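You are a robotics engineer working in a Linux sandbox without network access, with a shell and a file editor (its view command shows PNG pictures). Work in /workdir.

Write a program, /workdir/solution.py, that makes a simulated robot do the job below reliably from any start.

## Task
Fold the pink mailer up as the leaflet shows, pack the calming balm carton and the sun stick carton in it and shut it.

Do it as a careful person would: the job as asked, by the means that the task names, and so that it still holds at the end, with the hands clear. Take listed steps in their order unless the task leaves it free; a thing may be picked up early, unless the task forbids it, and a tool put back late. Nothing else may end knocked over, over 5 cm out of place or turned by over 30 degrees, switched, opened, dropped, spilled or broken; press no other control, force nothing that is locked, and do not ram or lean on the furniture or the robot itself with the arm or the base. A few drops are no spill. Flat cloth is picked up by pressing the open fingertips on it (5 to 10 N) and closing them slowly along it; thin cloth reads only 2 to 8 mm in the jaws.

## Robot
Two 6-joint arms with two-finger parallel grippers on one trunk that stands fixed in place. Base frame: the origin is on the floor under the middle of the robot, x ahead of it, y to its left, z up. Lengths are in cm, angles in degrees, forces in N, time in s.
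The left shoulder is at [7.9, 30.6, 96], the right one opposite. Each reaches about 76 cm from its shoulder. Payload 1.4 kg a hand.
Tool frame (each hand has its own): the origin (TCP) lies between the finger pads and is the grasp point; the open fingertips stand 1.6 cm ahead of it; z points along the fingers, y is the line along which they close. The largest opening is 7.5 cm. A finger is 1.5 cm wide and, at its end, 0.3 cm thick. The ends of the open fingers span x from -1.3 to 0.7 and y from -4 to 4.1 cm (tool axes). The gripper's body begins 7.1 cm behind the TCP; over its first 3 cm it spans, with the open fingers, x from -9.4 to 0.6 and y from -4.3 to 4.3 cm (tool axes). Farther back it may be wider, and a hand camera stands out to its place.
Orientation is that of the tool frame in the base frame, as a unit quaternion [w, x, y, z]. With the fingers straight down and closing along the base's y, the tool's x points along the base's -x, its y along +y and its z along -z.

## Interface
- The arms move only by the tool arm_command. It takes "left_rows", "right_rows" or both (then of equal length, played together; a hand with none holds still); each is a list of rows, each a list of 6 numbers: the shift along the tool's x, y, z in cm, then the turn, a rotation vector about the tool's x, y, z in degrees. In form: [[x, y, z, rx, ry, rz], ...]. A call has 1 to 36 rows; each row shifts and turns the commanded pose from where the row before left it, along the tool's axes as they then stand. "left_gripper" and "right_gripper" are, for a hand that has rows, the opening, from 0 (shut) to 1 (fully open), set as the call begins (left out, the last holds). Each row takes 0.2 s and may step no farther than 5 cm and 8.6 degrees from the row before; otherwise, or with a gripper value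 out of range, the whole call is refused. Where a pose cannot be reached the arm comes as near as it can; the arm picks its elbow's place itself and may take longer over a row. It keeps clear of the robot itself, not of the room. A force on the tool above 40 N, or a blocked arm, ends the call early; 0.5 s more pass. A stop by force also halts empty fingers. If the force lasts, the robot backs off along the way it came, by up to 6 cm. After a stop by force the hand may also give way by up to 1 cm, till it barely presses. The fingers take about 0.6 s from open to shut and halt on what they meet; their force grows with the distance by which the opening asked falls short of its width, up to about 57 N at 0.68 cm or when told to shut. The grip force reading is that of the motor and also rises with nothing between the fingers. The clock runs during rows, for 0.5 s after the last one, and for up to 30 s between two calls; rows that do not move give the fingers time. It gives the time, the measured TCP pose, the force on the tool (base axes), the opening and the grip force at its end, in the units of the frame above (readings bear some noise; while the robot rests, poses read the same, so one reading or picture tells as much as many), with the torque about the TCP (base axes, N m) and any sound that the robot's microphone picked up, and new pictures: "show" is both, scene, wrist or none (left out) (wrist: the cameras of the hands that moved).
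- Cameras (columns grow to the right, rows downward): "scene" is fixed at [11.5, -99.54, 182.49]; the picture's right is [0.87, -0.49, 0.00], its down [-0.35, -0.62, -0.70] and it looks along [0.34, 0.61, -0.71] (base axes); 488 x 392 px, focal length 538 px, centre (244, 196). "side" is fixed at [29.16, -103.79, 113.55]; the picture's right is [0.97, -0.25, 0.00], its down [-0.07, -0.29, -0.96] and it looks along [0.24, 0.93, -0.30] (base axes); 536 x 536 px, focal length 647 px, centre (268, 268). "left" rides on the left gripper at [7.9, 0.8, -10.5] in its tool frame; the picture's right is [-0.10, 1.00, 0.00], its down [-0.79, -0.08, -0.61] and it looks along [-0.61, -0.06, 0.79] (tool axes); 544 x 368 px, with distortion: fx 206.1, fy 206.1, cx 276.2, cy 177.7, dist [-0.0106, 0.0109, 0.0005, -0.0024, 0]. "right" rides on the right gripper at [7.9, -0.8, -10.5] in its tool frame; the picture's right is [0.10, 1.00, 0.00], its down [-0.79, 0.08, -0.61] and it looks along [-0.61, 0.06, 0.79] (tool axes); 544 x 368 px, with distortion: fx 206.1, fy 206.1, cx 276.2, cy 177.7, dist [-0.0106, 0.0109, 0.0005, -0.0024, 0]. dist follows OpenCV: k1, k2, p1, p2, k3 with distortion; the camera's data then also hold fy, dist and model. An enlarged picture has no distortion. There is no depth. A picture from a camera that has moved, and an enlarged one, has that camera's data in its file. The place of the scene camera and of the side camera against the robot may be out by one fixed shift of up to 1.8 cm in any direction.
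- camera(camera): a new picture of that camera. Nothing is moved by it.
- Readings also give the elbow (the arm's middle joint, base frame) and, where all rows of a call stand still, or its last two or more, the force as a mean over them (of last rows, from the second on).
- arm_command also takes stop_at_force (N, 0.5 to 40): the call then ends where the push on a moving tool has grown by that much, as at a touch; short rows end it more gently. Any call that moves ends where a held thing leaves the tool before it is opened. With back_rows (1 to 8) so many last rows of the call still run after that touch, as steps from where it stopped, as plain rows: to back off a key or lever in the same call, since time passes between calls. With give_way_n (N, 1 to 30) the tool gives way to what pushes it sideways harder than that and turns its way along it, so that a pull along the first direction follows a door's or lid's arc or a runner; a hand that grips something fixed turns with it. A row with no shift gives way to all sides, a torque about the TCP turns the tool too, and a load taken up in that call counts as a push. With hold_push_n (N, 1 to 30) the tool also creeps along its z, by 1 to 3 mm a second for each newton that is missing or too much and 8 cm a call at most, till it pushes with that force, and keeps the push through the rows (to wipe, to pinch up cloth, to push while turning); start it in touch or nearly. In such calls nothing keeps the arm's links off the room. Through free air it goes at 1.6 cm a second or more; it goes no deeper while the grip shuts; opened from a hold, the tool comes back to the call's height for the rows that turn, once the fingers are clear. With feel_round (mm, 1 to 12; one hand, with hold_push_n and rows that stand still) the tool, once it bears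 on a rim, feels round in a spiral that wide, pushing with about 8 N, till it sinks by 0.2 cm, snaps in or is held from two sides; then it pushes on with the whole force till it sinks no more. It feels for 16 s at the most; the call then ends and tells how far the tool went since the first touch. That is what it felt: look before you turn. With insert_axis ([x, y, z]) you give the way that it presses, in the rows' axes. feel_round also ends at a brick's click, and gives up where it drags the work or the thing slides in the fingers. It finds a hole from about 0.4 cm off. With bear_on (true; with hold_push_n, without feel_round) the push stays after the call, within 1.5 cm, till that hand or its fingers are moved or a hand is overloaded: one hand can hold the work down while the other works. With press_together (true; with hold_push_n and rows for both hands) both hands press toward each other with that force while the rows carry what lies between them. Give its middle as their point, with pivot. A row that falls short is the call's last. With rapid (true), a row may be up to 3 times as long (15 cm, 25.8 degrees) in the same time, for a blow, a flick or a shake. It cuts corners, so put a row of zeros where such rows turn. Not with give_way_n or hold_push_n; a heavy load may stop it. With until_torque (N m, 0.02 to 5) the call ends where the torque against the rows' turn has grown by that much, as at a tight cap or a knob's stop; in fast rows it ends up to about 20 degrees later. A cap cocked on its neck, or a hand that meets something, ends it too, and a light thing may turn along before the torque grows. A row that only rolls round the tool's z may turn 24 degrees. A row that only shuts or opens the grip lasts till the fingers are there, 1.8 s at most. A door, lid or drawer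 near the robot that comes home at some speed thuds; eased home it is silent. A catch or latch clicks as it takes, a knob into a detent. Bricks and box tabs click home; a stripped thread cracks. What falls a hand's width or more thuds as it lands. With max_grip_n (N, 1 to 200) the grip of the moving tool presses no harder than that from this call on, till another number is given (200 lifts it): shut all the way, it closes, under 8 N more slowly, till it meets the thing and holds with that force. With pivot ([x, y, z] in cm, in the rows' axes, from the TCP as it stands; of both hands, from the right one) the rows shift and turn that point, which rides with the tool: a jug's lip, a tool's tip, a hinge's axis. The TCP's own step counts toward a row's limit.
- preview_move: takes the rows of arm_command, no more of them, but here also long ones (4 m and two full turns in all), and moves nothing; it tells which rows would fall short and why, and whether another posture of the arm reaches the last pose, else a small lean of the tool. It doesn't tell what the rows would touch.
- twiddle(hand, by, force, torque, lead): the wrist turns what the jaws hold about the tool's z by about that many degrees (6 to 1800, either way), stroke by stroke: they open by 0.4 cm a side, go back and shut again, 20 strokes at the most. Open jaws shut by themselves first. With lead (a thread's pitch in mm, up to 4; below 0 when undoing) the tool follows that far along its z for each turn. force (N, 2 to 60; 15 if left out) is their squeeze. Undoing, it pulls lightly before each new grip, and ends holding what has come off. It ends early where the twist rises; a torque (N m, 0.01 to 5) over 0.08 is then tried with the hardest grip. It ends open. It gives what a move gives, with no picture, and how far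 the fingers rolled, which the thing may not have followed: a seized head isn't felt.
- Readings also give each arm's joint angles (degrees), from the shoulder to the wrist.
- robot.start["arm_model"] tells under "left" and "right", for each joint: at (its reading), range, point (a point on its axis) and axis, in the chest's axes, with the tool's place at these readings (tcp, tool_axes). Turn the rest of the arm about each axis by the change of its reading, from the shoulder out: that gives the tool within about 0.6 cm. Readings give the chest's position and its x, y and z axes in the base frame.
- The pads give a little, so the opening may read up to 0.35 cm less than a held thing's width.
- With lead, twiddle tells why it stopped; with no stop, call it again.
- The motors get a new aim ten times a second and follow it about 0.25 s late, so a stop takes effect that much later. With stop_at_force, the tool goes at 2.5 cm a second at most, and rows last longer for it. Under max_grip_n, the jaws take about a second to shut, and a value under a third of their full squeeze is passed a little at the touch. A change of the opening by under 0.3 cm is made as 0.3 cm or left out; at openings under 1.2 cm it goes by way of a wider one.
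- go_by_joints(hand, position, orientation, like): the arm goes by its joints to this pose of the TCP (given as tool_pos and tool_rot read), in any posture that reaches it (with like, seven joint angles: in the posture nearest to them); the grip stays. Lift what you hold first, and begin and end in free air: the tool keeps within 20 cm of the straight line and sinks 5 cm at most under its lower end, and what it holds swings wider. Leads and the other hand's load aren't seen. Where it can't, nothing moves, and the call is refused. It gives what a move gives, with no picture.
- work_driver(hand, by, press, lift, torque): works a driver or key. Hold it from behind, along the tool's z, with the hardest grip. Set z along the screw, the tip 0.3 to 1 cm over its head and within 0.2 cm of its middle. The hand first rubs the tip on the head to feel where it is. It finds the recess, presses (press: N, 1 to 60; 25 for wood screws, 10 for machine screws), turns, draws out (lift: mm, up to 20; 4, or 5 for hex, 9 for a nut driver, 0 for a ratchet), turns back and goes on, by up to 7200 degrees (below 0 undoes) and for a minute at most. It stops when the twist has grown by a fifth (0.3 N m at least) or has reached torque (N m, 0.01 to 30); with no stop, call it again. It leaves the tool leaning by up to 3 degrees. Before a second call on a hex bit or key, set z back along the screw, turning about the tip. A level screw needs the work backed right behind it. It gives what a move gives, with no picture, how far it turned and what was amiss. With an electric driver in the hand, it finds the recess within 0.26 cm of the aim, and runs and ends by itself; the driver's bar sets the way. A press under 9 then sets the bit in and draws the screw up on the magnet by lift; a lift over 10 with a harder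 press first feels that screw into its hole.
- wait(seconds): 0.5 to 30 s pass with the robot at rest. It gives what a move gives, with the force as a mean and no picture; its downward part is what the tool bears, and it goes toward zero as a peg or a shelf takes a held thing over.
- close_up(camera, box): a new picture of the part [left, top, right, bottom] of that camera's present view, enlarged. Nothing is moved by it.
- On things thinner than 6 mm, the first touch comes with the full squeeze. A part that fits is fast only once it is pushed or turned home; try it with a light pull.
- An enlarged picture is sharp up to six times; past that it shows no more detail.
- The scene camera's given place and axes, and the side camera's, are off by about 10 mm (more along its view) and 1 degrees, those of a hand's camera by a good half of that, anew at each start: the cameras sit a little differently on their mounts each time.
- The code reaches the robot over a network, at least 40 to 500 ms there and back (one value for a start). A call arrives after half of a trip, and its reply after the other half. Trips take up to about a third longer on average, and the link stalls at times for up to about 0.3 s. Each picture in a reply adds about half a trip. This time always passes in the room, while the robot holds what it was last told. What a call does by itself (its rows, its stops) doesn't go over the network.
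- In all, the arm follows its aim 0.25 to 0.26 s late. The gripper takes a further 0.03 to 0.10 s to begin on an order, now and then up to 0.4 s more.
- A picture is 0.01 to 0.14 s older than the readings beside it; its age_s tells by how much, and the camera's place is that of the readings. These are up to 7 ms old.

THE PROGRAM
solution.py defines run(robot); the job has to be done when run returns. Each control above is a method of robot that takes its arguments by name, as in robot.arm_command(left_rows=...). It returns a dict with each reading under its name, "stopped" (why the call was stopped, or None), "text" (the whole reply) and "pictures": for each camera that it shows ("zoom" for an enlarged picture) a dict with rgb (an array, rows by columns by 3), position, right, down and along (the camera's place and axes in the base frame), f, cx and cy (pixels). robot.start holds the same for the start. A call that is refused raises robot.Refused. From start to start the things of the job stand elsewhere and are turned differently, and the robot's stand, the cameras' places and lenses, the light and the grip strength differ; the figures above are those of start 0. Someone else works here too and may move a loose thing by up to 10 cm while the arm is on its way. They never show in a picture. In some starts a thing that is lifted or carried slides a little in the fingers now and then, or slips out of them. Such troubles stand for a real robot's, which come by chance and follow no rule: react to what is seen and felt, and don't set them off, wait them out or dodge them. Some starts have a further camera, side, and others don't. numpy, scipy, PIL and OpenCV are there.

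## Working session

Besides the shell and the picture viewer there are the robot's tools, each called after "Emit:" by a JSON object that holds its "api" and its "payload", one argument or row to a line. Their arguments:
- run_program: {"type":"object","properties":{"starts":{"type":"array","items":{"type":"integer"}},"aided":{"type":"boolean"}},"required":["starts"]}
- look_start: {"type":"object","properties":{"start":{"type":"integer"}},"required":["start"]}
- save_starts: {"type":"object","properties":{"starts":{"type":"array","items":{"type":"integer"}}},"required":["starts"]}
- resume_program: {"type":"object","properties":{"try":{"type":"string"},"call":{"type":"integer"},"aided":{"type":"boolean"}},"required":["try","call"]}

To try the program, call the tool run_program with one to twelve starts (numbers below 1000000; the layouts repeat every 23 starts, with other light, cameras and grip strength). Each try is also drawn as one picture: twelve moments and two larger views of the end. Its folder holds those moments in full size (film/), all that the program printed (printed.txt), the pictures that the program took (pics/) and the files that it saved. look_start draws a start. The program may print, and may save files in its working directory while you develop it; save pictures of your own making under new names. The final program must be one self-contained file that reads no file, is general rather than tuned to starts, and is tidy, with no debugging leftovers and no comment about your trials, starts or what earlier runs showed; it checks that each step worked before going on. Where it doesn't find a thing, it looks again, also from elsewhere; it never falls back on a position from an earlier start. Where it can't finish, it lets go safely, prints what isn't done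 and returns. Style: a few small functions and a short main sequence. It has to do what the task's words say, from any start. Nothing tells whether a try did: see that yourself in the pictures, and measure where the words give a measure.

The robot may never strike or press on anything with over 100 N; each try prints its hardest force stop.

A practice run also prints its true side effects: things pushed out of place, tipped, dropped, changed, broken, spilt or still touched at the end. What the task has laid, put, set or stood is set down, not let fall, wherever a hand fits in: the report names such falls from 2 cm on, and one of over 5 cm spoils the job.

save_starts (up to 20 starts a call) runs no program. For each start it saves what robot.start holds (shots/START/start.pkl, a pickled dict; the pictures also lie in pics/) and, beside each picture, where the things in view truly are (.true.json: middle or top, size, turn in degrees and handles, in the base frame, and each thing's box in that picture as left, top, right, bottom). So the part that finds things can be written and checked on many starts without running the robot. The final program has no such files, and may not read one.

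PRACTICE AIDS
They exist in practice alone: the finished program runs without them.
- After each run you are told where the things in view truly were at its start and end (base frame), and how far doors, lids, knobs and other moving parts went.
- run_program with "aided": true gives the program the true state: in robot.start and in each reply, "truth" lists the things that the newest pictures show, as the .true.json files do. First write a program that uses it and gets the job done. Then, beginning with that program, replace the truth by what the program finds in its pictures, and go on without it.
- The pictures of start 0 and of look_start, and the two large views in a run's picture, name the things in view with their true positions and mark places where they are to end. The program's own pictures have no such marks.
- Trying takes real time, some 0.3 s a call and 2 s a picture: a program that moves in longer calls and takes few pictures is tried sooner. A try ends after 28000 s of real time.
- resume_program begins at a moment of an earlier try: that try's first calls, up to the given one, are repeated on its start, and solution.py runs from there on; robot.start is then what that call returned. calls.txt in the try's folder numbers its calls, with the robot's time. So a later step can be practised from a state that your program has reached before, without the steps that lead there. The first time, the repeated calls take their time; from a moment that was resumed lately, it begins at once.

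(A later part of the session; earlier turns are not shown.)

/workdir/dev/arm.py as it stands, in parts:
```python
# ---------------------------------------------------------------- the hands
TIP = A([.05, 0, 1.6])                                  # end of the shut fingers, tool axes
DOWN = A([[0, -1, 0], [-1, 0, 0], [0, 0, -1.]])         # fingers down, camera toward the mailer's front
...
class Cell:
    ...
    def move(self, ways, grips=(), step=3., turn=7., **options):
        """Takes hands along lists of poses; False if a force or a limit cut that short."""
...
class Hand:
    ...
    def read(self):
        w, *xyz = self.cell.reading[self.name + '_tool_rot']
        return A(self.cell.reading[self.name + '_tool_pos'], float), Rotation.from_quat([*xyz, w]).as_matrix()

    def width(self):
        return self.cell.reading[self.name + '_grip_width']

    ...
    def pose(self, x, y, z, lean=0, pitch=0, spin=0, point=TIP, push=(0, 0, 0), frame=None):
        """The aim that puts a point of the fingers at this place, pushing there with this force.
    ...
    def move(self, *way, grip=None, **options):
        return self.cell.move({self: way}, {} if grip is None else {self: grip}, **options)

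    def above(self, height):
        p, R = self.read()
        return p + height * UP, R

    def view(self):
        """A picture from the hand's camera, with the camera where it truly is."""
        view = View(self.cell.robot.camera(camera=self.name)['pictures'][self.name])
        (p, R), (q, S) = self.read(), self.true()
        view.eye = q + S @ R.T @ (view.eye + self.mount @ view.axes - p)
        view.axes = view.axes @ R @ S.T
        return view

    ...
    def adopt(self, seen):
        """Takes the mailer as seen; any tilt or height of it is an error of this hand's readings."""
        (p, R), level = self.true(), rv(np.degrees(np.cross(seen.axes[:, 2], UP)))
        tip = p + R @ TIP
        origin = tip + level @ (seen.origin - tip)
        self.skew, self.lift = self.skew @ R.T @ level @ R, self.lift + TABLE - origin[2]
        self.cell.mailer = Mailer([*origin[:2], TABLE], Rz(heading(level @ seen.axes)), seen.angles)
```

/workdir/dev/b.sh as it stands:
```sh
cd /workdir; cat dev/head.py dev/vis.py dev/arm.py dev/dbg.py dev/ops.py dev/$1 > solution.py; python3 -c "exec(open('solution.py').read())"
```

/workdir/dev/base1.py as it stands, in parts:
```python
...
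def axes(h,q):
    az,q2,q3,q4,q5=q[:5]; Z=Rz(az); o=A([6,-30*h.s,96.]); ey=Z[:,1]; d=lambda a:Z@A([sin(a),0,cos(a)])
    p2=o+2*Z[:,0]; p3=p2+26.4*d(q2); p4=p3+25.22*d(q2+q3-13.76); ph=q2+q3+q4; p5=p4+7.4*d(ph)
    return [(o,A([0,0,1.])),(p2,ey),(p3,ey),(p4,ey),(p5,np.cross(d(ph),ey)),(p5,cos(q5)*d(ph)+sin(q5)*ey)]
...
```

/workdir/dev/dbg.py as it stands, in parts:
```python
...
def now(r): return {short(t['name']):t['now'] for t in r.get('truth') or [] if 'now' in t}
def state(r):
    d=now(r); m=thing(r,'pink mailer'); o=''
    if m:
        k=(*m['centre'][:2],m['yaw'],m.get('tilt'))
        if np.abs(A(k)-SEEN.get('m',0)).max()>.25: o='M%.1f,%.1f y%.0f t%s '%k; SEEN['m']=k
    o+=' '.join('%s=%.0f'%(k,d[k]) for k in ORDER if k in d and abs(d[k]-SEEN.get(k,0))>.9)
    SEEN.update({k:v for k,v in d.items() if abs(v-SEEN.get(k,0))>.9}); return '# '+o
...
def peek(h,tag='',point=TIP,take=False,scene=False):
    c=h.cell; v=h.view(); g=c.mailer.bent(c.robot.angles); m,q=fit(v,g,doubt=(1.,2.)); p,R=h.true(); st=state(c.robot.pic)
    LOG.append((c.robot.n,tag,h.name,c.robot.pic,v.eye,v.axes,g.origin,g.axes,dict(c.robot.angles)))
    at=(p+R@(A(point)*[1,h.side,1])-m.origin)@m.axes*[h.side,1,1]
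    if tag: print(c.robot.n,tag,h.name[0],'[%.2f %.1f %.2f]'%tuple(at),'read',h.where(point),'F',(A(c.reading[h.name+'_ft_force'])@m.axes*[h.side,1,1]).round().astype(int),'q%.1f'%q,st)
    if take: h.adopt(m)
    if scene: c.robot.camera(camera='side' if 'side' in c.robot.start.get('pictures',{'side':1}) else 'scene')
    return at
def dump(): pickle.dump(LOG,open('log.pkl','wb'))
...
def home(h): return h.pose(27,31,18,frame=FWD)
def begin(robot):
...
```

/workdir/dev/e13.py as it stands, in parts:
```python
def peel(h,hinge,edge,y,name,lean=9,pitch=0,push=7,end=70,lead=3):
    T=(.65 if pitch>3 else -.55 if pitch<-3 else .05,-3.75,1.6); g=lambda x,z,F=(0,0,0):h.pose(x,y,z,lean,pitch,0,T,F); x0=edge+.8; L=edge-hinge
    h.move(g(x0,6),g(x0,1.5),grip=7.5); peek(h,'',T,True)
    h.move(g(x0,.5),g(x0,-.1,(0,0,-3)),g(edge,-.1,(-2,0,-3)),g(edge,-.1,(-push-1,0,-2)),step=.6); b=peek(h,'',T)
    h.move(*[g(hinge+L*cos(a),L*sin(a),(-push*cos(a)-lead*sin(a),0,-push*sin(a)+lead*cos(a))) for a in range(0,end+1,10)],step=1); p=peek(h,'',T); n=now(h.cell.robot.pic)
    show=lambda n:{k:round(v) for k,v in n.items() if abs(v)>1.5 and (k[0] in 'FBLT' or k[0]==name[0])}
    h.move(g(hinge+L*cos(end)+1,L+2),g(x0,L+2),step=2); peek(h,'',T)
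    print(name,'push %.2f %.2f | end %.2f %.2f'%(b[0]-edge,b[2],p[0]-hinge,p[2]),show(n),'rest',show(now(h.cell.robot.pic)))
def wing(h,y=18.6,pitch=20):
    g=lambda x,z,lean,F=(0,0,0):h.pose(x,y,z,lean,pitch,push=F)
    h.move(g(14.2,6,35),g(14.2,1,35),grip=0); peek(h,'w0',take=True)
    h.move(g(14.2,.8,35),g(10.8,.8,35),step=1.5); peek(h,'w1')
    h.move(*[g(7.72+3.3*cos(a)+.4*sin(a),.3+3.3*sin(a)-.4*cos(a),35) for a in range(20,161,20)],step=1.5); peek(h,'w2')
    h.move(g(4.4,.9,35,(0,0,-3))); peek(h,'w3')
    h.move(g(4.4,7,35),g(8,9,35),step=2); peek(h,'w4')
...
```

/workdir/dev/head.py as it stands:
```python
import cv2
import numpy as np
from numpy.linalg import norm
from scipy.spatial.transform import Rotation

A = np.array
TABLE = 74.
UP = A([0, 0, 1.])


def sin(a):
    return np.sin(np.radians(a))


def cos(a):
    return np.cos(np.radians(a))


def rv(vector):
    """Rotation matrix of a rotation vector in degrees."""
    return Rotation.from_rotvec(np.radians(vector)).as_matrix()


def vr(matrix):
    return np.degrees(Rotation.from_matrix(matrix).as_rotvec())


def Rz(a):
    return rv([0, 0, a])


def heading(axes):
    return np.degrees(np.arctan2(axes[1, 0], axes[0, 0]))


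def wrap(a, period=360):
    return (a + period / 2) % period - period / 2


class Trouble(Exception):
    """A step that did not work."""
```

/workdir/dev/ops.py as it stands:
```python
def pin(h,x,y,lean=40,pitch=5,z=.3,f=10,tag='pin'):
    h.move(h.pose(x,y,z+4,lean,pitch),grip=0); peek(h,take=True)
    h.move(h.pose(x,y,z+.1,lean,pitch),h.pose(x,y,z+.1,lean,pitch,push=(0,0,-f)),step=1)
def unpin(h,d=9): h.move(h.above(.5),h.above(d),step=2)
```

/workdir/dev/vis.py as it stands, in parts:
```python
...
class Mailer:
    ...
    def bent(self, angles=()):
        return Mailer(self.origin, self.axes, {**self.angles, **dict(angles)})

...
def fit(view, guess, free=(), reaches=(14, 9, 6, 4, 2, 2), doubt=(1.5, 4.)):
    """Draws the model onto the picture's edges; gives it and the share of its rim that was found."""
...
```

View /workdir/runs/025_start21/film.png

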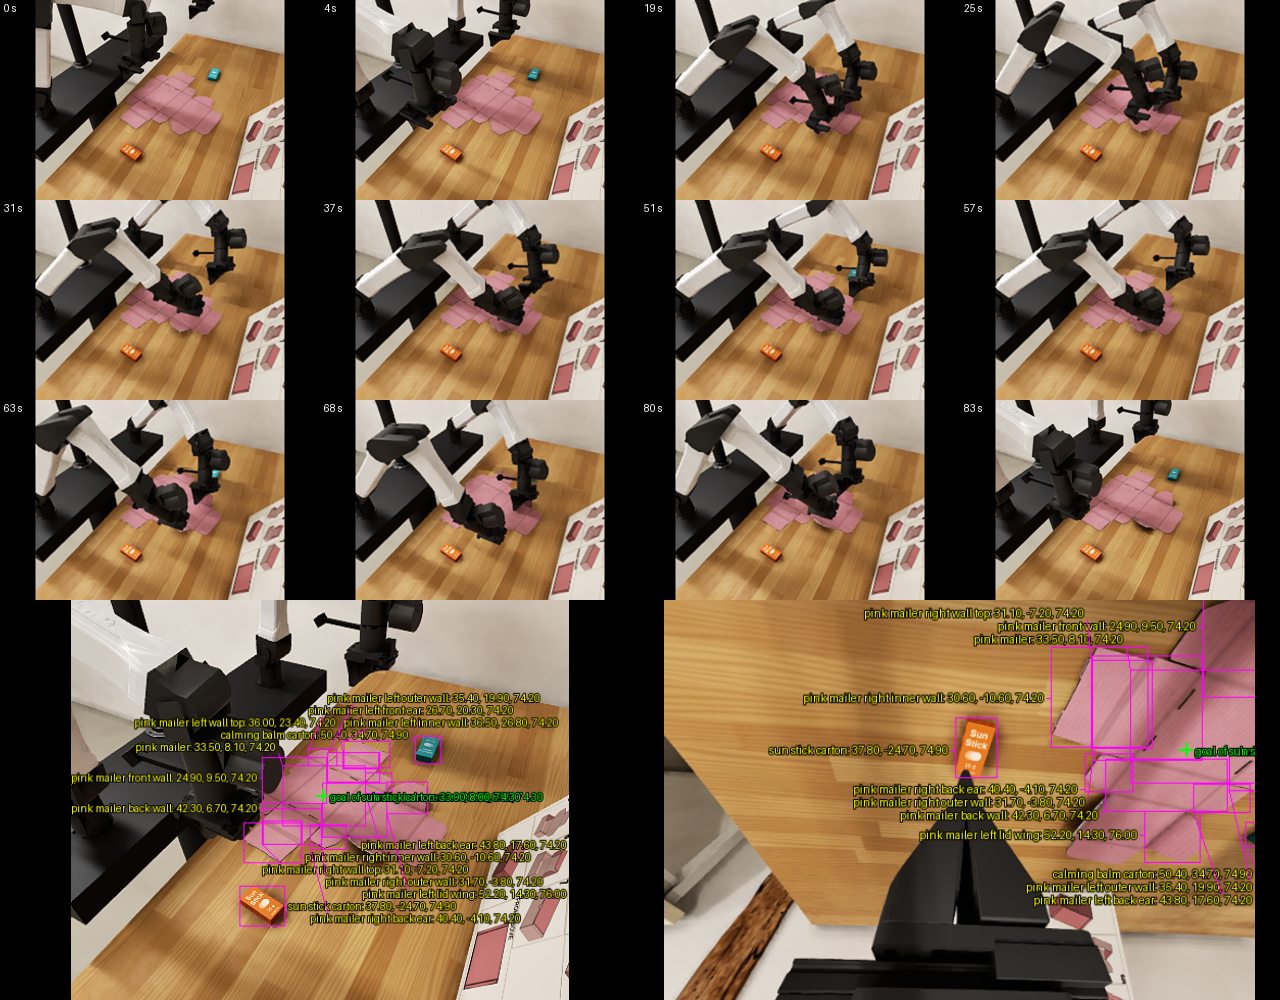

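```bash
cd /workdir
python3 - <<'E'
s=open('/workdir/dev/e13.py').read()
open('/workdir/dev/ops.py','a').write(s[:s.index('def wing')])
E
cat > dev/e14.py <<'E'
def force(h): return (A(h.cell.reading[h.name+'_ft_force'])@h.cell.mailer.axes*[h.side,1,1])
def run(robot):
    c,L,R=begin(robot); h=R
    pin(L,1,8.8,f=18); peel(R,8.48,13.7,8.5,'rBE')
    for grip,lean,pitch,spin in ((0,35,0,0),(0,50,0,0),(0,62,0,0),(7.5,15,0,0),(7.5,30,0,0),(7.5,45,0,0),(0,50,0,45),(0,50,0,-45)):
        T=(.05,-grip/2,1.6); g=lambda x,z,F=(0,0,0):h.pose(x,8.8,z,lean,pitch,spin,T,F)
        h.move(g(15,3),g(14.5,.9),grip=grip); peek(h,'',T,True); out=[]
        for x,F in ((13,0),(12,1),(11,2)):
            h.move(g(x,.8,(-F,0,0)),step=.7); p=peek(h,'',T); out.append('%.1f,%.1f a%.0f F%.0f,%.0f'%(p[0],p[2],now(c.robot.pic)['rBE'],*force(h)[::2]))
        print((grip,lean,spin),' | '.join(out)); h.move(g(15,1.5))
    h.move(h.above(6))
    for x0,y,z,lean in ((9,16,.3,20),(9,16,.3,45),(17,12,0,20)):
        g=lambda x,z,F=(0,0,0):h.pose(x,y,z,lean,15,0,TIP,F)
        h.move(g(x0,3),grip=0); peek(h,'',take=True); h.move(g(x0,z),g(x0,z,(0,0,-6)),step=1); out=[]
        for F in (0,3,6,9,12):
            h.move(g(x0,z,(F,0,-6)),step=.7); p=peek(h); out.append('%.1f,%.2f F%.0f,%.0f'%(p[0],p[2],*force(h)[::2]))
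        print(z,lean,' | '.join(out)); h.move(g(x0+2,4))
    unpin(L); dump()
E
sh dev/b.sh e14.py
```

```text
(no output)
```

Emit:
{"api": "run_program", "payload": {
  "starts": [21],
  "aided": true
}}

```text
start 21: the program ran to its end; ended at 137 s after 133 calls; force stops 2, the hardest at 47 N; side effects: none; picture: runs/026_start21/film.png
truly, at the start (base frame, cm): pink mailer middle [33.1, 8.2, 74.1], turned -102.0 degrees; calming balm carton middle [50.4, 34.7, 74.9], turned -177.0 degrees; pink mailer inside top [33.5, 8.1, 74.3], turned -102.0 degrees; sun stick carton middle [37.8, -24.7, 74.9], turned 82.0 degrees; pink mailer right wall top middle [29.8, -7.0, 74.1], turned to 0.0 degrees (shut 90.0, open 0.0); pink mailer right outer wall middle [30.6, -3.6, 74.1], turned to -0.0 degrees (shut 90.0, open 0.0); pink mailer right inner wall middle [29.1, -10.3, 74.1], turned to 0.0 degrees (shut 90.0, open 0.0); pink mailer right front ear middle [22.3, -0.7, 74.1], turned to -0.0 degrees (shut 90.0, open 0.0); pink mailer right back ear middle [39.2, -4.4, 74.1], turned to 0.0 degrees (shut 90.0, open 0.0); pink mailer front wall middle [24.6, 10.0, 74.1], turned to 0.0 degrees (shut 90.0, open 0.0); pink mailer back wall middle [41.7, 6.3, 74.1], turned to -0.0 degrees (shut 90.0, open 0.0); pink mailer right lid wing middle [48.1, -5.4, 74.1], turned to 0.0 degrees (shut 90.0, open 0.0); pink mailer lid middle [50.2, 4.4, 74.1], turned to -0.0 degrees (shut 90.0, open 0.0); pink mailer left front ear middle [27.0, 20.8, 74.1], turned to -0.0 degrees (shut 90.0, open 0.0); pink mailer left outer wall middle [35.7, 19.9, 74.1], turned to -0.0 degrees (shut 90.0, open 0.0); pink mailer left back ear middle [43.9, 17.1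, 74.1], turned to 0.0 degrees (shut 90.0, open 0.0)
truly, at the end (base frame, cm): pink mailer middle [33.2, 9.5, 74.2], turned -104.0 degrees; calming balm carton middle [50.4, 34.7, 74.9], turned -177.0 degrees; pink mailer inside top [33.6, 9.4, 74.3], turned -104.0 degrees; sun stick carton middle [37.8, -24.7, 74.9], turned 82.0 degrees; pink mailer right back ear middle [38.9, -3.0, 75.2], turned to 23.8 degrees (shut 90.0, open 0.0); pink mailer right lid wing middle [47.6, -4.5, 74.1], turned to -0.0 degrees (shut 90.0, open 0.0); pink mailer right inner wall middle [28.5, -8.8, 74.2], turned to 0.0 degrees (shut 90.0, open 0.0); pink mailer right wall top middle [29.3, -5.5, 74.2], turned to 0.0 degrees (shut 90.0, open 0.0); pink mailer right outer wall middle [30.2, -2.1, 74.2], turned to -0.0 degrees (shut 90.0, open 0.0); pink mailer back wall middle [41.7, 7.4, 74.2], turned to -0.0 degrees (shut 90.0, open 0.0); pink mailer lid middle [50.1, 5.2, 74.1], turned to 0.0 degrees (shut 90.0, open 0.0); pink mailer left back ear middle [44.3, 18.0, 74.2], turned to 0.0 degrees (shut 90.0, open 0.0); pink mailer left lid wing middle [52.6, 14.9, 74.2], turned to 0.0 degrees (shut 90.0, open 0.0); pink mailer right front ear middle [22.1, 1.1, 74.2], turned to 0.0 degrees (shut 90.0, open 0.0); pink mailer left outer wall middle [36.2, 21.2, 74.2], turned to -0.0 degrees (shut 90.0, open 0.0); pink mailer tuck flap middle [58.1, 3.2, 74.2], turned to 0.0 degrees (shut 90.0, open 0.0)
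truly, parts that move: pink mailer right wall top turns from 90 (shut) to 0 (open) degrees: 0 at the start, 0 to 0 on the way, 0 at the end; pink mailer right outer wall turns from 90 (shut) to 0 (open) degrees: -0 at the start, -0 to -0 on the way, -0 at the end; pink mailer right inner wall turns from 90 (shut) to 0 (open) degrees: 0 at the start, 0 to 0 on the way, 0 at the end; pink mailer right front ear turns from 90 (shut) to 0 (open) degrees: -0 at the start, -0 to -0 on the way, 0 at the end; pink mailer right back ear turns from 90 (shut) to 0 (open) degrees: 0 at the start, 0 to 62.7 on the way, 23.8 at the end; pink mailer front wall turns from 90 (shut) to 0 (open) degrees: 0 at the start, 0 to 0 on the way, -0 at the end; pink mailer back wall turns from 90 (shut) to 0 (open) degrees: -0 at the start, -0 to -0 on the way, -0 at the end; pink mailer right lid wing turns from 90 (shut) to 0 (open) degrees: 0 at the start, 0 to 0 on the way, -0 at the end
left mount [-0.7 -0.3  1.3] skew [-2.  -0.4  2.2] lift 0.12 q0.85
right mount [-0.  -0.4  1.9] skew [ 1.6 -0.3  2.7] lift 0.58 q0.94
rBE push -0.08 0.41 | end 2.42 4.93 {'rBE': 63} rest {'rBE': 29}
(0, 35, 0) 13.2,0.9 a29 F1,1 | 12.1,1.1 a36 F-0,-1 | 10.4,1.2 a54 F2,0
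(0, 50, 0) 13.1,1.0 a30 F0,-0 | 11.7,1.0 a32 F1,0 | 10.6,1.1 a43 F1,1
(0, 62, 0) 13.2,0.9 a30 F1,-0 | 12.1,1.0 a30 F0,1 | 10.9,1.3 a36 F-1,-1
(7.5, 15, 0) 13.0,1.1 a30 F2,0 | 12.1,1.0 a37 F3,1 | 10.4,1.2 a56 F2,2
(7.5, 30, 0) 13.2,0.9 a30 F-0,0 | 11.6,1.2 a34 F-1,-0 | 10.4,1.3 a48 F-1,-1
(7.5, 45, 0) 13.2,0.9 a30 F0,1 | 11.6,1.3 a30 F1,1 | 10.5,1.5 a39 F1,-0
(0, 50, 45) 13.2,0.9 a30 F1,1 | 12.9,0.8 a29 F7,4 | 13.0,0.5 a25 F13,7
  !! 81 stopped in row 14 (right hand): the force on the tool passed its limit at 47 N (the readings are fro []
  !! 85 stopped in row 2 (right hand): the force on the tool passed its limit at 40 N (the readings are from []
(0, 50, -45) 13.8,2.2 a26 F9,16 | 13.7,2.2 a25 F1,-1 | 13.6,2.2 a24 F6,8
0.3 20 9.7,0.69 F1,10 | 9.7,0.69 F-0,11 | 9.7,0.68 F-2,13 | 9.7,0.66 F-4,15 | 9.7,0.67 F-5,18
0.3 45 8.8,0.76 F1,9 | 8.8,0.70 F-0,10 | 8.8,0.70 F-2,10 | 8.8,0.64 F-2,14 | 8.9,0.70 F-3,16
0 20 16.8,0.42 F1,11 | 16.8,0.39 F-1,13 | 16.8,0.39 F-2,16 | 16.8,0.43 F-2,20 | 16.8,0.37 F-3,25
```

```bash
cd /workdir
sed -i 's/^TIP = A(\[.05, 0, 1.6\])/TIP = A([.05, 0, 1.85])/' dev/arm.py
cat > dev/ops.py <<'E'
def pin(h,x,y,lean=40,pitch=5,z=.3,f=15,high=4):
    z+=.3*sin(lean)
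    h.move(h.pose(x,y,z+high,lean,pitch),grip=0); peek(h,take=True)
    h.move(h.pose(x,y,z+.2,lean,pitch),h.pose(x,y,z,lean,pitch,push=(0,0,-f)),step=1)
def unpin(h,d=9): h.move(h.above(.5),h.above(d),step=2)
def peel(h,hinge,edge,y,name,lean=9,pitch=0,push=7,end=70,lead=3):
    T=(.65 if pitch>3 else -.55 if pitch<-3 else .05,-3.75,1.85); g=lambda x,z,F=(0,0,0):h.pose(x,y,z,lean,pitch,0,T,F); x0=edge+.8; L=edge-hinge
    h.move(g(x0,6),g(x0,1.5),grip=7.5); peek(h,'',T,True)
    h.move(g(x0,.5),g(x0,-.1,(0,0,-3)),g(edge,-.1,(-2,0,-3)),g(edge,-.1,(-push-1,0,-2)),step=.6); b=peek(h,'',T)
    h.move(*[g(hinge+L*cos(a),L*sin(a),(-push*cos(a)-lead*sin(a),0,-push*sin(a)+lead*cos(a))) for a in range(0,end+1,10)],step=1); p=peek(h,'',T); n=now(h.cell.robot.pic)
    show=lambda n:{k:round(v) for k,v in n.items() if abs(v)>1.5 and (k[0]==name[0] and k[1]in name[1]+'OW' )}
    h.move(g(hinge+L*cos(end)+1,L+2),g(x0,L+2),step=2); peek(h,'',T)
    print(name,'push %.2f %.2f | end %.2f %.2f'%(b[0]-edge,b[2],p[0]-hinge,p[2]),show(n),'rest',show(now(h.cell.robot.pic)))
def arc(r,a,t=.45): return r*cos(a)+t*sin(a),.15+r*sin(a)-t*cos(a)
def wing(h,y=18.4,pitch=20,lean=55):
    g=lambda x,z,F=(0,0,0):h.pose(x,y,z,lean,pitch,push=F)
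    h.move(g(14.5,6),g(14.2,1.2),grip=0); peek(h,take=True)
    h.move(g(14,.5),g(11.6,.5,(-1.5,0,0)),step=1.5); peek(h,'w1')
    way=[g(7.72+arc(3.9,a)[0],arc(3.9,a)[1],(-2*sin(a),0,2*cos(a))) for a in range(20,161,20)]
    h.move(*way,step=1.5); peek(h,'w2')
    h.move(g(3.9,.9,(0,0,-3))); peek(h,'w3')
    h.move(g(4.4,7),g(10,9),step=2); peek(h,'w4')
def drag(c,x,y):
    h=c.right
    for _ in range(4):
        m=c.mailer; d=(A([x,y,74])-m.origin)@m.axes
        if norm(d)<.8: break
        pin(h,0,2,25,5,f=7); h.move(h.pose(d[0],2+d[1],.4,25,5,push=(*4*d[:2]/norm(d),-7)),step=1); h.move(h.above(1),h.above(5))
        c.mailer.origin=c.mailer.origin+.85*m.axes@d; v=h.view(); m,q=fit(v,c.mailer.bent(c.robot.angles),reaches=(30,20,14,9,6,4,2,2),doubt=(2,4)); h.adopt(m); print('drag',d,m.origin,round(heading(m.axes)),q)
    h.move(h.above(5),home(h))
def wall(h,e,x=6.3,r=4.6,end=155,pitch=(0,0),lean=55,hold=1):
    g=lambda x,y,z,p,F=(0,0,0):h.pose(x,e*y,z,lean,p,push=F); y=5.65+r
    h.move(g(15,9,6,pitch[0]),g(14.5,9,1.2,pitch[0]),grip=0); peek(h,take=True)
    h.move(g(14,9,.55,pitch[0]),g(10.5,9.3,.55,pitch[0],(-1.5,0,0)),step=1); peek(h,'u1')
    h.move(g(x,y-.3,.6,pitch[0],(-2,0,0)),step=1); peek(h,'u2')
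    def at(a):
        u,z=arc(r,a,.45+.3*sin(a)); return g(x,5.65+u,z,np.interp(a,(0,end),pitch),(0,-2*e*sin(a),2*cos(a)))
    for a0,a1 in ((15,60),(75,105),(120,end)):
        h.move(*[at(a) for a in np.linspace(a0,a1,4)],step=1.5); peek(h,'a%d'%a1,scene=a1==end)
    h.move(*[at(a) for a in np.linspace(end,60,6)],step=2); h.move(g(16,10,6,pitch[0]),g(16,10,10,pitch[0])); peek(h,'rest')
E
cat > dev/e15.py <<'E'
def run(robot):
    c,L,R=begin(robot)
    pin(L,1,17.5,42,20); peel(R,7.72,13.05,18.6,'rG',pitch=22); unpin(L,6); L.move(L.pose(13,18,8,20,22))
    pin(R,1,17.5,42,20); peel(L,7.72,13.05,18.6,'lG',pitch=22); wing(L); unpin(R,6); R.move(R.pose(14,18,8,55,20))
    pin(L,1,17.5,22,20); wing(R); unpin(L)
    c.move({x:[home(x)] for x in c.hands}); drag(c,41,4); print('resume',c.robot.n)
    pin(L,0,-3,42,0); peel(R,8.48,13.7,-8.5,'rFE'); unpin(L,3); pin(L,-2,3,35,0); wall(R,-1); unpin(L)
    c.move({x:[home(x)] for x in c.hands})
    dump()
E
sh dev/b.sh e15.py
```

```text
(no output)
```

Emit:
{"api": "run_program", "payload": {
  "starts": [21],
  "aided": true
}}

```text
start 21: the program ran to its end; ended at 169 s after 115 calls; force stops 0; side effects: none; picture: runs/027_start21/film.png
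truly, at the start (base frame, cm): pink mailer middle [33.1, 8.2, 74.1], turned -102.0 degrees; calming balm carton middle [50.4, 34.7, 74.9], turned -177.0 degrees; pink mailer inside top [33.5, 8.1, 74.3], turned -102.0 degrees; sun stick carton middle [37.8, -24.7, 74.9], turned 82.0 degrees; pink mailer right wall top middle [29.8, -7.0, 74.1], turned to 0.0 degrees (shut 90.0, open 0.0); pink mailer right outer wall middle [30.6, -3.6, 74.1], turned to -0.0 degrees (shut 90.0, open 0.0); pink mailer right inner wall middle [29.1, -10.3, 74.1], turned to 0.0 degrees (shut 90.0, open 0.0); pink mailer right front ear middle [22.3, -0.7, 74.1], turned to -0.0 degrees (shut 90.0, open 0.0); pink mailer right back ear middle [39.2, -4.4, 74.1], turned to 0.0 degrees (shut 90.0, open 0.0); pink mailer front wall middle [24.6, 10.0, 74.1], turned to 0.0 degrees (shut 90.0, open 0.0); pink mailer back wall middle [41.7, 6.3, 74.1], turned to -0.0 degrees (shut 90.0, open 0.0); pink mailer right lid wing middle [48.1, -5.4, 74.1], turned to 0.0 degrees (shut 90.0, open 0.0); pink mailer lid middle [50.2, 4.4, 74.1], turned to -0.0 degrees (shut 90.0, open 0.0); pink mailer left front ear middle [27.0, 20.8, 74.1], turned to -0.0 degrees (shut 90.0, open 0.0); pink mailer left outer wall middle [35.7, 19.9, 74.1], turned to -0.0 degrees (shut 90.0, open 0.0); pink mailer left back ear middle [43.9, 17.1, 74.1], turned to 0.0 degrees (shut 90.0, open 0.0)
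truly, at the end (base frame, cm): pink mailer middle [41.3, 4.5, 74.1], turned -102.0 degrees; calming balm carton middle [50.4, 34.7, 74.9], turned -177.0 degrees; pink mailer inside top [41.7, 4.5, 74.3], turned -102.0 degrees; sun stick carton middle [37.8, -24.7, 74.9], turned 82.0 degrees; pink mailer left front ear middle [35.2, 17.1, 74.2], turned to 0.0 degrees (shut 90.0, open 0.0); pink mailer right inner wall middle [37.4, -14.0, 74.2], turned to -0.0 degrees (shut 90.0, open 0.0); pink mailer left inner wall middle [45.3, 23.0, 74.2], turned to -0.0 degrees (shut 90.0, open 0.0); pink mailer left wall top middle [44.6, 19.7, 74.2], turned to -0.0 degrees (shut 90.0, open 0.0); pink mailer left outer wall middle [43.8, 16.3, 74.2], turned to 0.2 degrees (shut 90.0, open 0.0); pink mailer right wall top middle [38.1, -10.6, 74.2], turned to -0.0 degrees (shut 90.0, open 0.0); pink mailer front wall middle [32.8, 6.4, 74.2], turned to 1.1 degrees (shut 90.0, open 0.0); pink mailer right outer wall middle [38.9, -7.2, 74.2], turned to 0.2 degrees (shut 90.0, open 0.0); pink mailer right front ear middle [30.8, -3.6, 76.1], turned to 48.7 degrees (shut 90.0, open 0.0); pink mailer right back ear middle [47.5, -8.0, 74.2], turned to 0.0 degrees (shut 90.0, open 0.0); pink mailer left back ear middle [52.1, 13.5, 74.2], turned to 0.0 degrees (shut 90.0, open 0.0); pink mailer back wall middle [50.0, 2.7, 74.2], turned to 0.0 degrees (shut 90.0, open 0.0)
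truly, parts that move: pink mailer right wall top turns from 90 (shut) to 0 (open) degrees: 0 at the start, 0 to 0 on the way, -0 at the end; pink mailer right outer wall turns from 90 (shut) to 0 (open) degrees: -0 at the start, -0 to 0.2 on the way, 0.2 at the end; pink mailer right inner wall turns from 90 (shut) to 0 (open) degrees: 0 at the start, 0 to 0 on the way, -0 at the end; pink mailer right front ear turns from 90 (shut) to 0 (open) degrees: -0 at the start, -0 to 57.6 on the way, 48.7 at the end; pink mailer right back ear turns from 90 (shut) to 0 (open) degrees: 0 at the start, 0 to 0 on the way, 0 at the end; pink mailer front wall turns from 90 (shut) to 0 (open) degrees: 0 at the start, 0 to 7.1 on the way, 1.1 at the end; pink mailer back wall turns from 90 (shut) to 0 (open) degrees: -0 at the start, -0 to 1.3 on the way, 0 at the end; pink mailer right lid wing turns from 90 (shut) to 0 (open) degrees: 0 at the start, 0 to 171.9 on the way, 90.8 at the end
left mount [-0.9 -0.4  1.3] skew [-2.  -0.3  2.2] lift 0.15 q0.83
right mount [-0.  -0.4  1.9] skew [ 1.6 -0.3  2.6] lift 0.59 q0.93
rG push -0.09 0.15 | end 3.04 4.49 {'rG': 55} rest {'rG': 25}
lG push 0.02 0.06 | end 4.59 2.81 {'lG': 32} rest {'lG': 11}
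34 w1 l [12.54 18.4 0.28] read [12.3 18.4  0.3] F [5 1 1] q1.0 # lG=14
36 w2 l [5.44 18.7 1.52] read [ 5.2 18.5  1.6] F [2 1 2] q0.8 # lG=154
38 w3 l [5.05 18.8 0.80] read [ 4.7 18.6  0.8] F [0 1 3] q0.7 # lG=172
40 w4 l [9.69 18.8 8.91] read [10.  18.5  9.1] F [-2 -5 -1] q1.0 # lG=91
49 w1 r [11.25 18.4 0.87] read [11.2 18.3  1. ] F [1 0 1] q0.7 # 
51 w2 r [5.90 18.5 1.36] read [ 5.  18.4  1.4] F [ 5 -2  3] q0.8 # rG=152
53 w3 r [4.76 18.8 0.65] read [ 4.3 18.6  0.8] F [0 0 4] q0.6 # rG=172
55 w4 r [10.66 18.2 8.38] read [10.  18.7  8.7] F [-1  2 -1] q0.8 # rG=91
drag [2.  8.7 0. ] [39.6  6.4 74. ] -99 0.9534883720930233
drag [2.2 1.8 0. ] [40.7  5.1 73.9] -99 0.9151785714285714
drag [1.1 0.5 0. ] [40.9  4.8 74. ] -99 0.9244444444444444
drag [0.8 0.3 0. ] [41.   4.6 74. ] -99 0.9466666666666667
resume 82
rFE push -0.05 -0.00 | end 3.30 4.11 {'rFE': 52} rest {'rFE': 23}
101 u1 r [10.39 -9.1 0.59] read [10.4 -9.3  0.8] F [1 0 0] q0.6 # rFE=36
103 u2 r [8.13 -9.4 0.17] read [ 7.5 -9.8  0.4] F [10  0  6] q0.6 # M41.2,4.4 y-101 t0 F=3 rFE=53
105 a60 r [8.55 -9.1 0.85] read [ 7.9 -9.2  1.5] F [ 3 -1 -5] q0.7 # M41.3,4.5 y-102 t1 F=7 B=1 rFE=58
107 a105 r [7.13 -4.2 4.08] read [ 6.4 -4.   4.3] F [0 0 0] q0.8 # M41.3,4.5 y-102 t0 F=1 B=0 rFE=49
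109 a155 r [7.21 -1.4 1.77] read [ 6.6 -1.2  2. ] F [ 0 -1  1] q0.8 # 
113 rest r [17.16 -9.6 9.54] read [ 16.1 -10.2   9.8] F [ 0  0 -1] q0.7 #
```

```bash
cd /workdir
python3 - <<'E'
s=open('/workdir/dev/ops.py').read()
s=s[:s.index('def wall')]+'''def lift_lid(h):
    def g(a,up=0,F=0):
        y,z=5.65+11.5*cos(a)-(2.4+up)*sin(a),.15+11.5*sin(a)+(2.4+up)*cos(a)
        return h.pose(7.72,y,z,0,15+.4*a,push=(0,-F*sin(a),F*cos(a)))
    h.move(g(0,9),g(0,4.5),grip=4); peek(h,take=True)
    h.move(g(0)); h.move(g(0),g(0),g(0),grip=0,max_grip_n=15); peek(h,'grip'); print(h.width())
    for a0,a1 in ((0,40),(50,90)):
        h.move(*[g(a,0,2.5) for a in range(a0,a1+1,10)],step=2); peek(h,'l%d'%a1,scene=1)
    h.move(g(90),g(90),grip=4,max_grip_n=200); h.move(g(90,3),h.pose(18,5,15,30,20),h.pose(16,12,8,55,0)); peek(h,'rest',scene=1)
def back_wall(h,o,r=7.6):
    def g(a,x=5,F=3.5):
        u,z=arc(r,a,.8); return h.pose(x,5.65+u,z,55,0,push=(0,-F*sin(a),F*cos(a)))
    h.move(g(25,12,0),grip=0); peek(h,'b0',take=True); h.move(g(25,5,0))
    h.move(*[g(a) for a in range(30,71,10)],step=1.5); peek(h,'b70',scene=1)
    unpin(o,3); o.move(o.pose(8,-2,5,45,15)); pin(o,13.5,-2,45,15,f=20,high=3)
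    for a0,a1 in ((80,110),(120,140),(150,160)):
        h.move(*[g(a,3.5) for a in range(a0,a1+1,10)],step=1.5); peek(h,'b%d'%a1,scene=1); print(state(h.cell.robot.pic))
    h.move(*[g(a,3.5,0) for a in range(150,59,-15)],step=2); h.move(g(60,16,0)); peek(h,'rest',scene=1); print(state(h.cell.robot.pic))
'''
open('/workdir/dev/ops.py','w').write(s)
E
sed -n 1,200p runs/027_start21/calls.txt | sed -n '55,60p'
cat > dev/e16.py <<'E'
def run(robot):
    c,L,R=begin(robot)
    pin(L,0,-2,45,20,f=18); lift_lid(R); back_wall(R,L); unpin(L)
    c.move({x:[home(x)] for x in c.hands})
    dump()
E
sh dev/b.sh e16.py
```

```text
55 78.8 s camera
56 81.7 s arm_command
57 84.4 s arm_command
58 87.7 s arm_command
59 87.9 s camera
60 90.5 s arm_command
```

Emit:
{"api": "resume_program", "payload": {
  "try": "027_start21",
  "call": 58,
  "aided": true
}}

```text
start 21: the program ran to its end; ended at 147 s after 50 calls; force stops 0; side effects: none; picture: runs/028_start21/film.png
truly, at the start (base frame, cm): pink mailer middle [33.1, 8.2, 74.1], turned -102.0 degrees; calming balm carton middle [50.4, 34.7, 74.9], turned -177.0 degrees; pink mailer inside top [33.5, 8.1, 74.3], turned -102.0 degrees; sun stick carton middle [37.8, -24.7, 74.9], turned 82.0 degrees; pink mailer right wall top middle [29.8, -7.0, 74.1], turned to 0.0 degrees (shut 90.0, open 0.0); pink mailer right outer wall middle [30.6, -3.6, 74.1], turned to -0.0 degrees (shut 90.0, open 0.0); pink mailer right inner wall middle [29.1, -10.3, 74.1], turned to 0.0 degrees (shut 90.0, open 0.0); pink mailer right front ear middle [22.3, -0.7, 74.1], turned to -0.0 degrees (shut 90.0, open 0.0); pink mailer right back ear middle [39.2, -4.4, 74.1], turned to 0.0 degrees (shut 90.0, open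 0.0); pink mailer front wall middle [24.6, 10.0, 74.1], turned to 0.0 degrees (shut 90.0, open 0.0); pink mailer back wall middle [41.7, 6.3, 74.1], turned to -0.0 degrees (shut 90.0, open 0.0); pink mailer right lid wing middle [48.1, -5.4, 74.1], turned to 0.0 degrees (shut 90.0, open 0.0); pink mailer lid middle [50.2, 4.4, 74.1], turned to -0.0 degrees (shut 90.0, open 0.0); pink mailer left front ear middle [27.0, 20.8, 74.1], turned to -0.0 degrees (shut 90.0, open 0.0); pink mailer left outer wall middle [35.7, 19.9, 74.1], turned to -0.0 degrees (shut 90.0, open 0.0); pink mailer left back ear middle [43.9, 17.1, 74.1], turned to 0.0 degrees (shut 90.0, open 0.0)
truly, at the end (base frame, cm): pink mailer middle [28.0, 12.3, 74.1], turned -112.0 degrees; calming balm carton middle [50.4, 34.7, 74.9], turned -177.0 degrees; pink mailer inside top [28.4, 12.1, 74.3], turned -112.0 degrees; sun stick carton middle [37.8, -24.7, 74.9], turned 82.0 degrees; pink mailer left lid wing middle [43.0, 14.8, 83.7], turned to 84.7 degrees (shut 90.0, open 0.0); pink mailer left wall top middle [33.8, 26.6, 74.2], turned to 0.3 degrees (shut 90.0, open 0.0); pink mailer left outer wall middle [32.5, 23.4, 74.1], turned to -0.0 degrees (shut 90.0, open 0.0); pink mailer left inner wall middle [35.1, 29.8, 74.2], turned to 0.1 degrees (shut 90.0, open 0.0); pink mailer left front ear middle [24.1, 25.7, 74.3], turned to 1.4 degrees (shut 90.0, open 0.0); pink mailer left back ear middle [39.5, 19.5, 76.2], turned to 0.4 degrees (shut 90.0, open 0.0); pink mailer front wall middle [19.9, 15.6, 74.2], turned to 1.2 degrees (shut 90.0, open 0.0); pink mailer back wall middle [35.5, 9.3, 76.3], turned to 41.6 degrees (shut 90.0, open 0.0); pink mailer lid middle [41.4, 6.9, 82.0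], turned to 0.1 degrees (shut 90.0, open 0.0); pink mailer tuck flap middle [47.2, 4.5, 87.5], turned to 0.1 degrees (shut 90.0, open 0.0); pink mailer right lid wing middle [37.1, 0.3, 83.8], turned to 89.4 degrees (shut 90.0, open 0.0); pink mailer right inner wall middle [20.9, -5.3, 74.2], turned to 0.0 degrees (shut 90.0, open 0.0)
truly, parts that move: pink mailer right wall top turns from 90 (shut) to 0 (open) degrees: 0 at the start, 0 to 0 on the way, 0 at the end; pink mailer right outer wall turns from 90 (shut) to 0 (open) degrees: -0 at the start, -0.2 to 0.1 on the way, 0 at the end; pink mailer right inner wall turns from 90 (shut) to 0 (open) degrees: 0 at the start, 0 to 0 on the way, 0 at the end; pink mailer right front ear turns from 90 (shut) to 0 (open) degrees: -0 at the start, -0 to 0.1 on the way, 0 at the end; pink mailer right back ear turns from 90 (shut) to 0 (open) degrees: 0 at the start, 0 to 1.7 on the way, 1.4 at the end; pink mailer front wall turns from 90 (shut) to 0 (open) degrees: 0 at the start, 0 to 1.3 on the way, 1.2 at the end; pink mailer back wall turns from 90 (shut) to 0 (open) degrees: -0 at the start, -0 to 87.6 on the way, 41.6 at the end; pink mailer right lid wing turns from 90 (shut) to 0 (open) degrees: 0 at the start, 0 to 171.9 on the way, 89.4 at the end
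left mount [-0.8 -0.3  1.3] skew [-1.9 -0.2  2.2] lift 0.11 q0.85
right mount [ 0.  -0.4  1.8] skew [ 1.3 -0.2  2.9] lift 0.45 q0.90
14 grip r [7.77 17.4 2.58] read [ 7.7 17.3  2.6] F [-1  1  0] q0.9 # rG=90
0.25
16 l40 r [7.73 13.3 8.87] read [ 7.6 13.3  8.8] F [-1  3 -2] q0.9 # B=35
19 l90 r [7.65 4.8 11.52] read [ 8.1  4.1 11.3] F [ 2  4 -1] q0.8 # M33.0,7.9 y-105 t0 B=76 L=3
23 rest r [14.70 12.6 8.07] read [15.9 11.9  7.8] F [0 0 0] q0.7 # B=27
26 b0 r [11.19 13.6 2.64] read [12.  12.8  2.5] F [ 0 -2  0] q0.7 # L=-0
29 b70 r [5.69 8.5 5.79] read [5.4 8.4 6.1] F [ 0  5 -3] q0.6 # M33.1,8.0 y-104 t0 B=76 L=2
37 b110 r [4.09 2.7 6.51] read [3.8 2.7 6.6] F [1 2 2] q0.1 # M28.5,12.2 y-111 t0 B=71 lFE=1
# 
40 b140 r [3.25 0.4 5.75] read [3.5 0.7 5.2] F [1 2 2] q0.0 # B=85
# 
43 b160 r [3.24 -0.3 3.07] read [ 3.5 -0.1  2.8] F [0 3 3] q0.1 # M28.2,12.3 y-112 t0 B=87 L=0 rBE=1
# 
47 rest r [16.16 10.8 5.47] read [15.8 10.1  6. ] F [-1  2 -1] q0.1 # F=1 B=42
#
```

```bash
cd /workdir
python3 - <<'E'
s=open('/workdir/dev/ops.py').read()
s=s.replace("""    unpin(o,3); o.move(o.pose(8,-2,5,45,15)); pin(o,13.5,-2,45,15,f=20,high=3)\n""","")
open('/workdir/dev/ops.py','w').write(s)
E
cat > dev/e16.py <<'E'
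def run(robot):
    c,L,R=begin(robot)
    pin(L,6,-2.8,48,15,f=20); lift_lid(R); back_wall(R,L); L.move(L.above(.5),L.pose(18,-4,12,48,15))
    c.move({x:[home(x)] for x in c.hands})
    dump()
E
sh dev/b.sh e16.py
```

```text
(no output)
```

Emit:
{"api": "resume_program", "payload": {
  "try": "027_start21",
  "call": 58,
  "aided": true
}}

```text
start 21: the program ran to its end; ended at 139 s after 45 calls; force stops 0; side effects: none; picture: runs/029_start21/film.png
truly, at the start (base frame, cm): pink mailer middle [33.1, 8.2, 74.1], turned -102.0 degrees; calming balm carton middle [50.4, 34.7, 74.9], turned -177.0 degrees; pink mailer inside top [33.5, 8.1, 74.3], turned -102.0 degrees; sun stick carton middle [37.8, -24.7, 74.9], turned 82.0 degrees; pink mailer right wall top middle [29.8, -7.0, 74.1], turned to 0.0 degrees (shut 90.0, open 0.0); pink mailer right outer wall middle [30.6, -3.6, 74.1], turned to -0.0 degrees (shut 90.0, open 0.0); pink mailer right inner wall middle [29.1, -10.3, 74.1], turned to 0.0 degrees (shut 90.0, open 0.0); pink mailer right front ear middle [22.3, -0.7, 74.1], turned to -0.0 degrees (shut 90.0, open 0.0); pink mailer right back ear middle [39.2, -4.4, 74.1], turned to 0.0 degrees (shut 90.0, open 0.0); pink mailer front wall middle [24.6, 10.0, 74.1], turned to 0.0 degrees (shut 90.0, open 0.0); pink mailer back wall middle [41.7, 6.3, 74.1], turned to -0.0 degrees (shut 90.0, open 0.0); pink mailer right lid wing middle [48.1, -5.4, 74.1], turned to 0.0 degrees (shut 90.0, open 0.0); pink mailer lid middle [50.2, 4.4, 74.1], turned to -0.0 degrees (shut 90.0, open 0.0); pink mailer left front ear middle [27.0, 20.8, 74.1], turned to -0.0 degrees (shut 90.0, open 0.0); pink mailer left outer wall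 middle [35.7, 19.9, 74.1], turned to -0.0 degrees (shut 90.0, open 0.0); pink mailer left back ear middle [43.9, 17.1, 74.1], turned to 0.0 degrees (shut 90.0, open 0.0)
truly, at the end (base frame, cm): pink mailer middle [32.2, 9.8, 74.2], turned -106.0 degrees; calming balm carton middle [50.4, 34.7, 74.9], turned -177.0 degrees; pink mailer inside top [32.5, 9.7, 74.3], turned -106.0 degrees; sun stick carton middle [37.8, -24.7, 74.9], turned 82.0 degrees; pink mailer left lid wing middle [41.0, 15.2, 86.1], turned to 90.8 degrees (shut 90.0, open 0.0); pink mailer left front ear middle [26.8, 22.7, 74.2], turned to 0.8 degrees (shut 90.0, open 0.0); pink mailer left wall top middle [36.4, 24.7, 74.2], turned to -0.0 degrees (shut 90.0, open 0.0); pink mailer left inner wall middle [37.3, 28.0, 74.2], turned to -0.0 degrees (shut 90.0, open 0.0); pink mailer left outer wall middle [35.4, 21.3, 74.2], turned to 0.0 degrees (shut 90.0, open 0.0); pink mailer left back ear middle [41.5, 18.6, 77.0], turned to -1.2 degrees (shut 90.0, open 0.0); pink mailer lid middle [41.1, 7.3, 85.4], turned to 0.4 degrees (shut 90.0, open 0.0); pink mailer tuck flap middle [43.5, 6.6, 93.3], turned to 0.1 degrees (shut 90.0, open 0.0); pink mailer front wall middle [23.7, 12.2, 74.2], turned to 1.0 degrees (shut 90.0, open 0.0); pink mailer back wall middle [38.5, 8.0, 77.2], turned to 71.9 degrees (shut 90.0, open 0.0); pink mailer right inner wall middle [27.0, -8.4, 74.2], turned to -0.0 degrees (shut 90.0, open 0.0); pink mailer right lid wing middle [36.8, 0.4, 86.1], turned to 88.4 degrees (shut 90.0, open 0.0)
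truly, parts that move: pink mailer right wall top turns from 90 (shut) to 0 (open) degrees: 0 at the start, 0 to 0 on the way, 0 at the end; pink mailer right outer wall turns from 90 (shut) to 0 (open) degrees: -0 at the start, -0 to 0.1 on the way, -0 at the end; pink mailer right inner wall turns from 90 (shut) to 0 (open) degrees: 0 at the start, 0 to 0 on the way, -0 at the end; pink mailer right front ear turns from 90 (shut) to 0 (open) degrees: -0 at the start, -0 to -0 on the way, -0 at the end; pink mailer right back ear turns from 90 (shut) to 0 (open) degrees: 0 at the start, -12.6 to 1.2 on the way, 1.2 at the end; pink mailer front wall turns from 90 (shut) to 0 (open) degrees: 0 at the start, 0 to 1.2 on the way, 1 at the end; pink mailer back wall turns from 90 (shut) to 0 (open) degrees: -0 at the start, -0 to 141 on the way, 71.9 at the end; pink mailer right lid wing turns from 90 (shut) to 0 (open) degrees: 0 at the start, 0 to 91 on the way, 88.4 at the end
left mount [-0.8 -0.3  1.3] skew [-1.9 -0.1  2.2] lift 0.12 q0.80
right mount [-0.1 -0.4  1.8] skew [ 1.3 -0.2  2.9] lift 0.41 q0.92
14 grip r [7.74 17.4 2.64] read [ 7.7 17.2  2.6] F [0 1 1] q0.9 # rG=90
0.25
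16 l40 r [7.56 13.9 8.42] read [ 8.  13.2  8.7] F [-3  3 -2] q0.9 # M32.9,8.1 y-104 t1 F=1 B=30
19 l90 r [7.64 5.3 11.56] read [ 8.3  4.  11.3] F [1 3 0] q0.8 # M32.5,8.0 y-106 t0 B=74 rG=88
23 rest r [14.76 13.4 8.11] read [15.9 11.9  7.8] F [ 0 -2  1] q0.8 # B=26
26 b0 r [10.88 14.2 2.66] read [12.  12.7  2.5] F [ 1 -2  2] q0.8 # 
29 b70 r [5.66 7.6 6.13] read [5.2 7.9 6.4] F [1 1 0] q0.6 # M32.9,8.0 y-104 t0 B=82 L=2
32 b110 r [4.22 3.1 5.99] read [3.8 3.3 6.3] F [-1  4 -1] q0.6 # B=120
# 
35 b140 r [3.17 0.9 5.50] read [3.2 0.9 5.5] F [-2  3  2] q0.0 # B=138 L=3 lBE=-6 rBE=-6
# 
  !! 37  ["right(row 2: the arm would meet the robot's body; short by 0.6 cm and 0.0 degrees)"]
38 b160 r [2.97 0.6 5.26] read [2.6 0.6 5.1] F [3 4 7] q0.6 # B=141 lBE=-12 rBE=-12
# 
  !! 40  ["right(row 1: the arm would meet the robot's body; short by 1.5 cm and 4.0 degrees)"]
42 rest r [17.58 7.3 3.82] read [17.6  8.   3.7] F [ 1 -1 -1] q0.6 # M32.8,8.0 y-105 t0 B=77 lBE=-1 rBE=1
#
```

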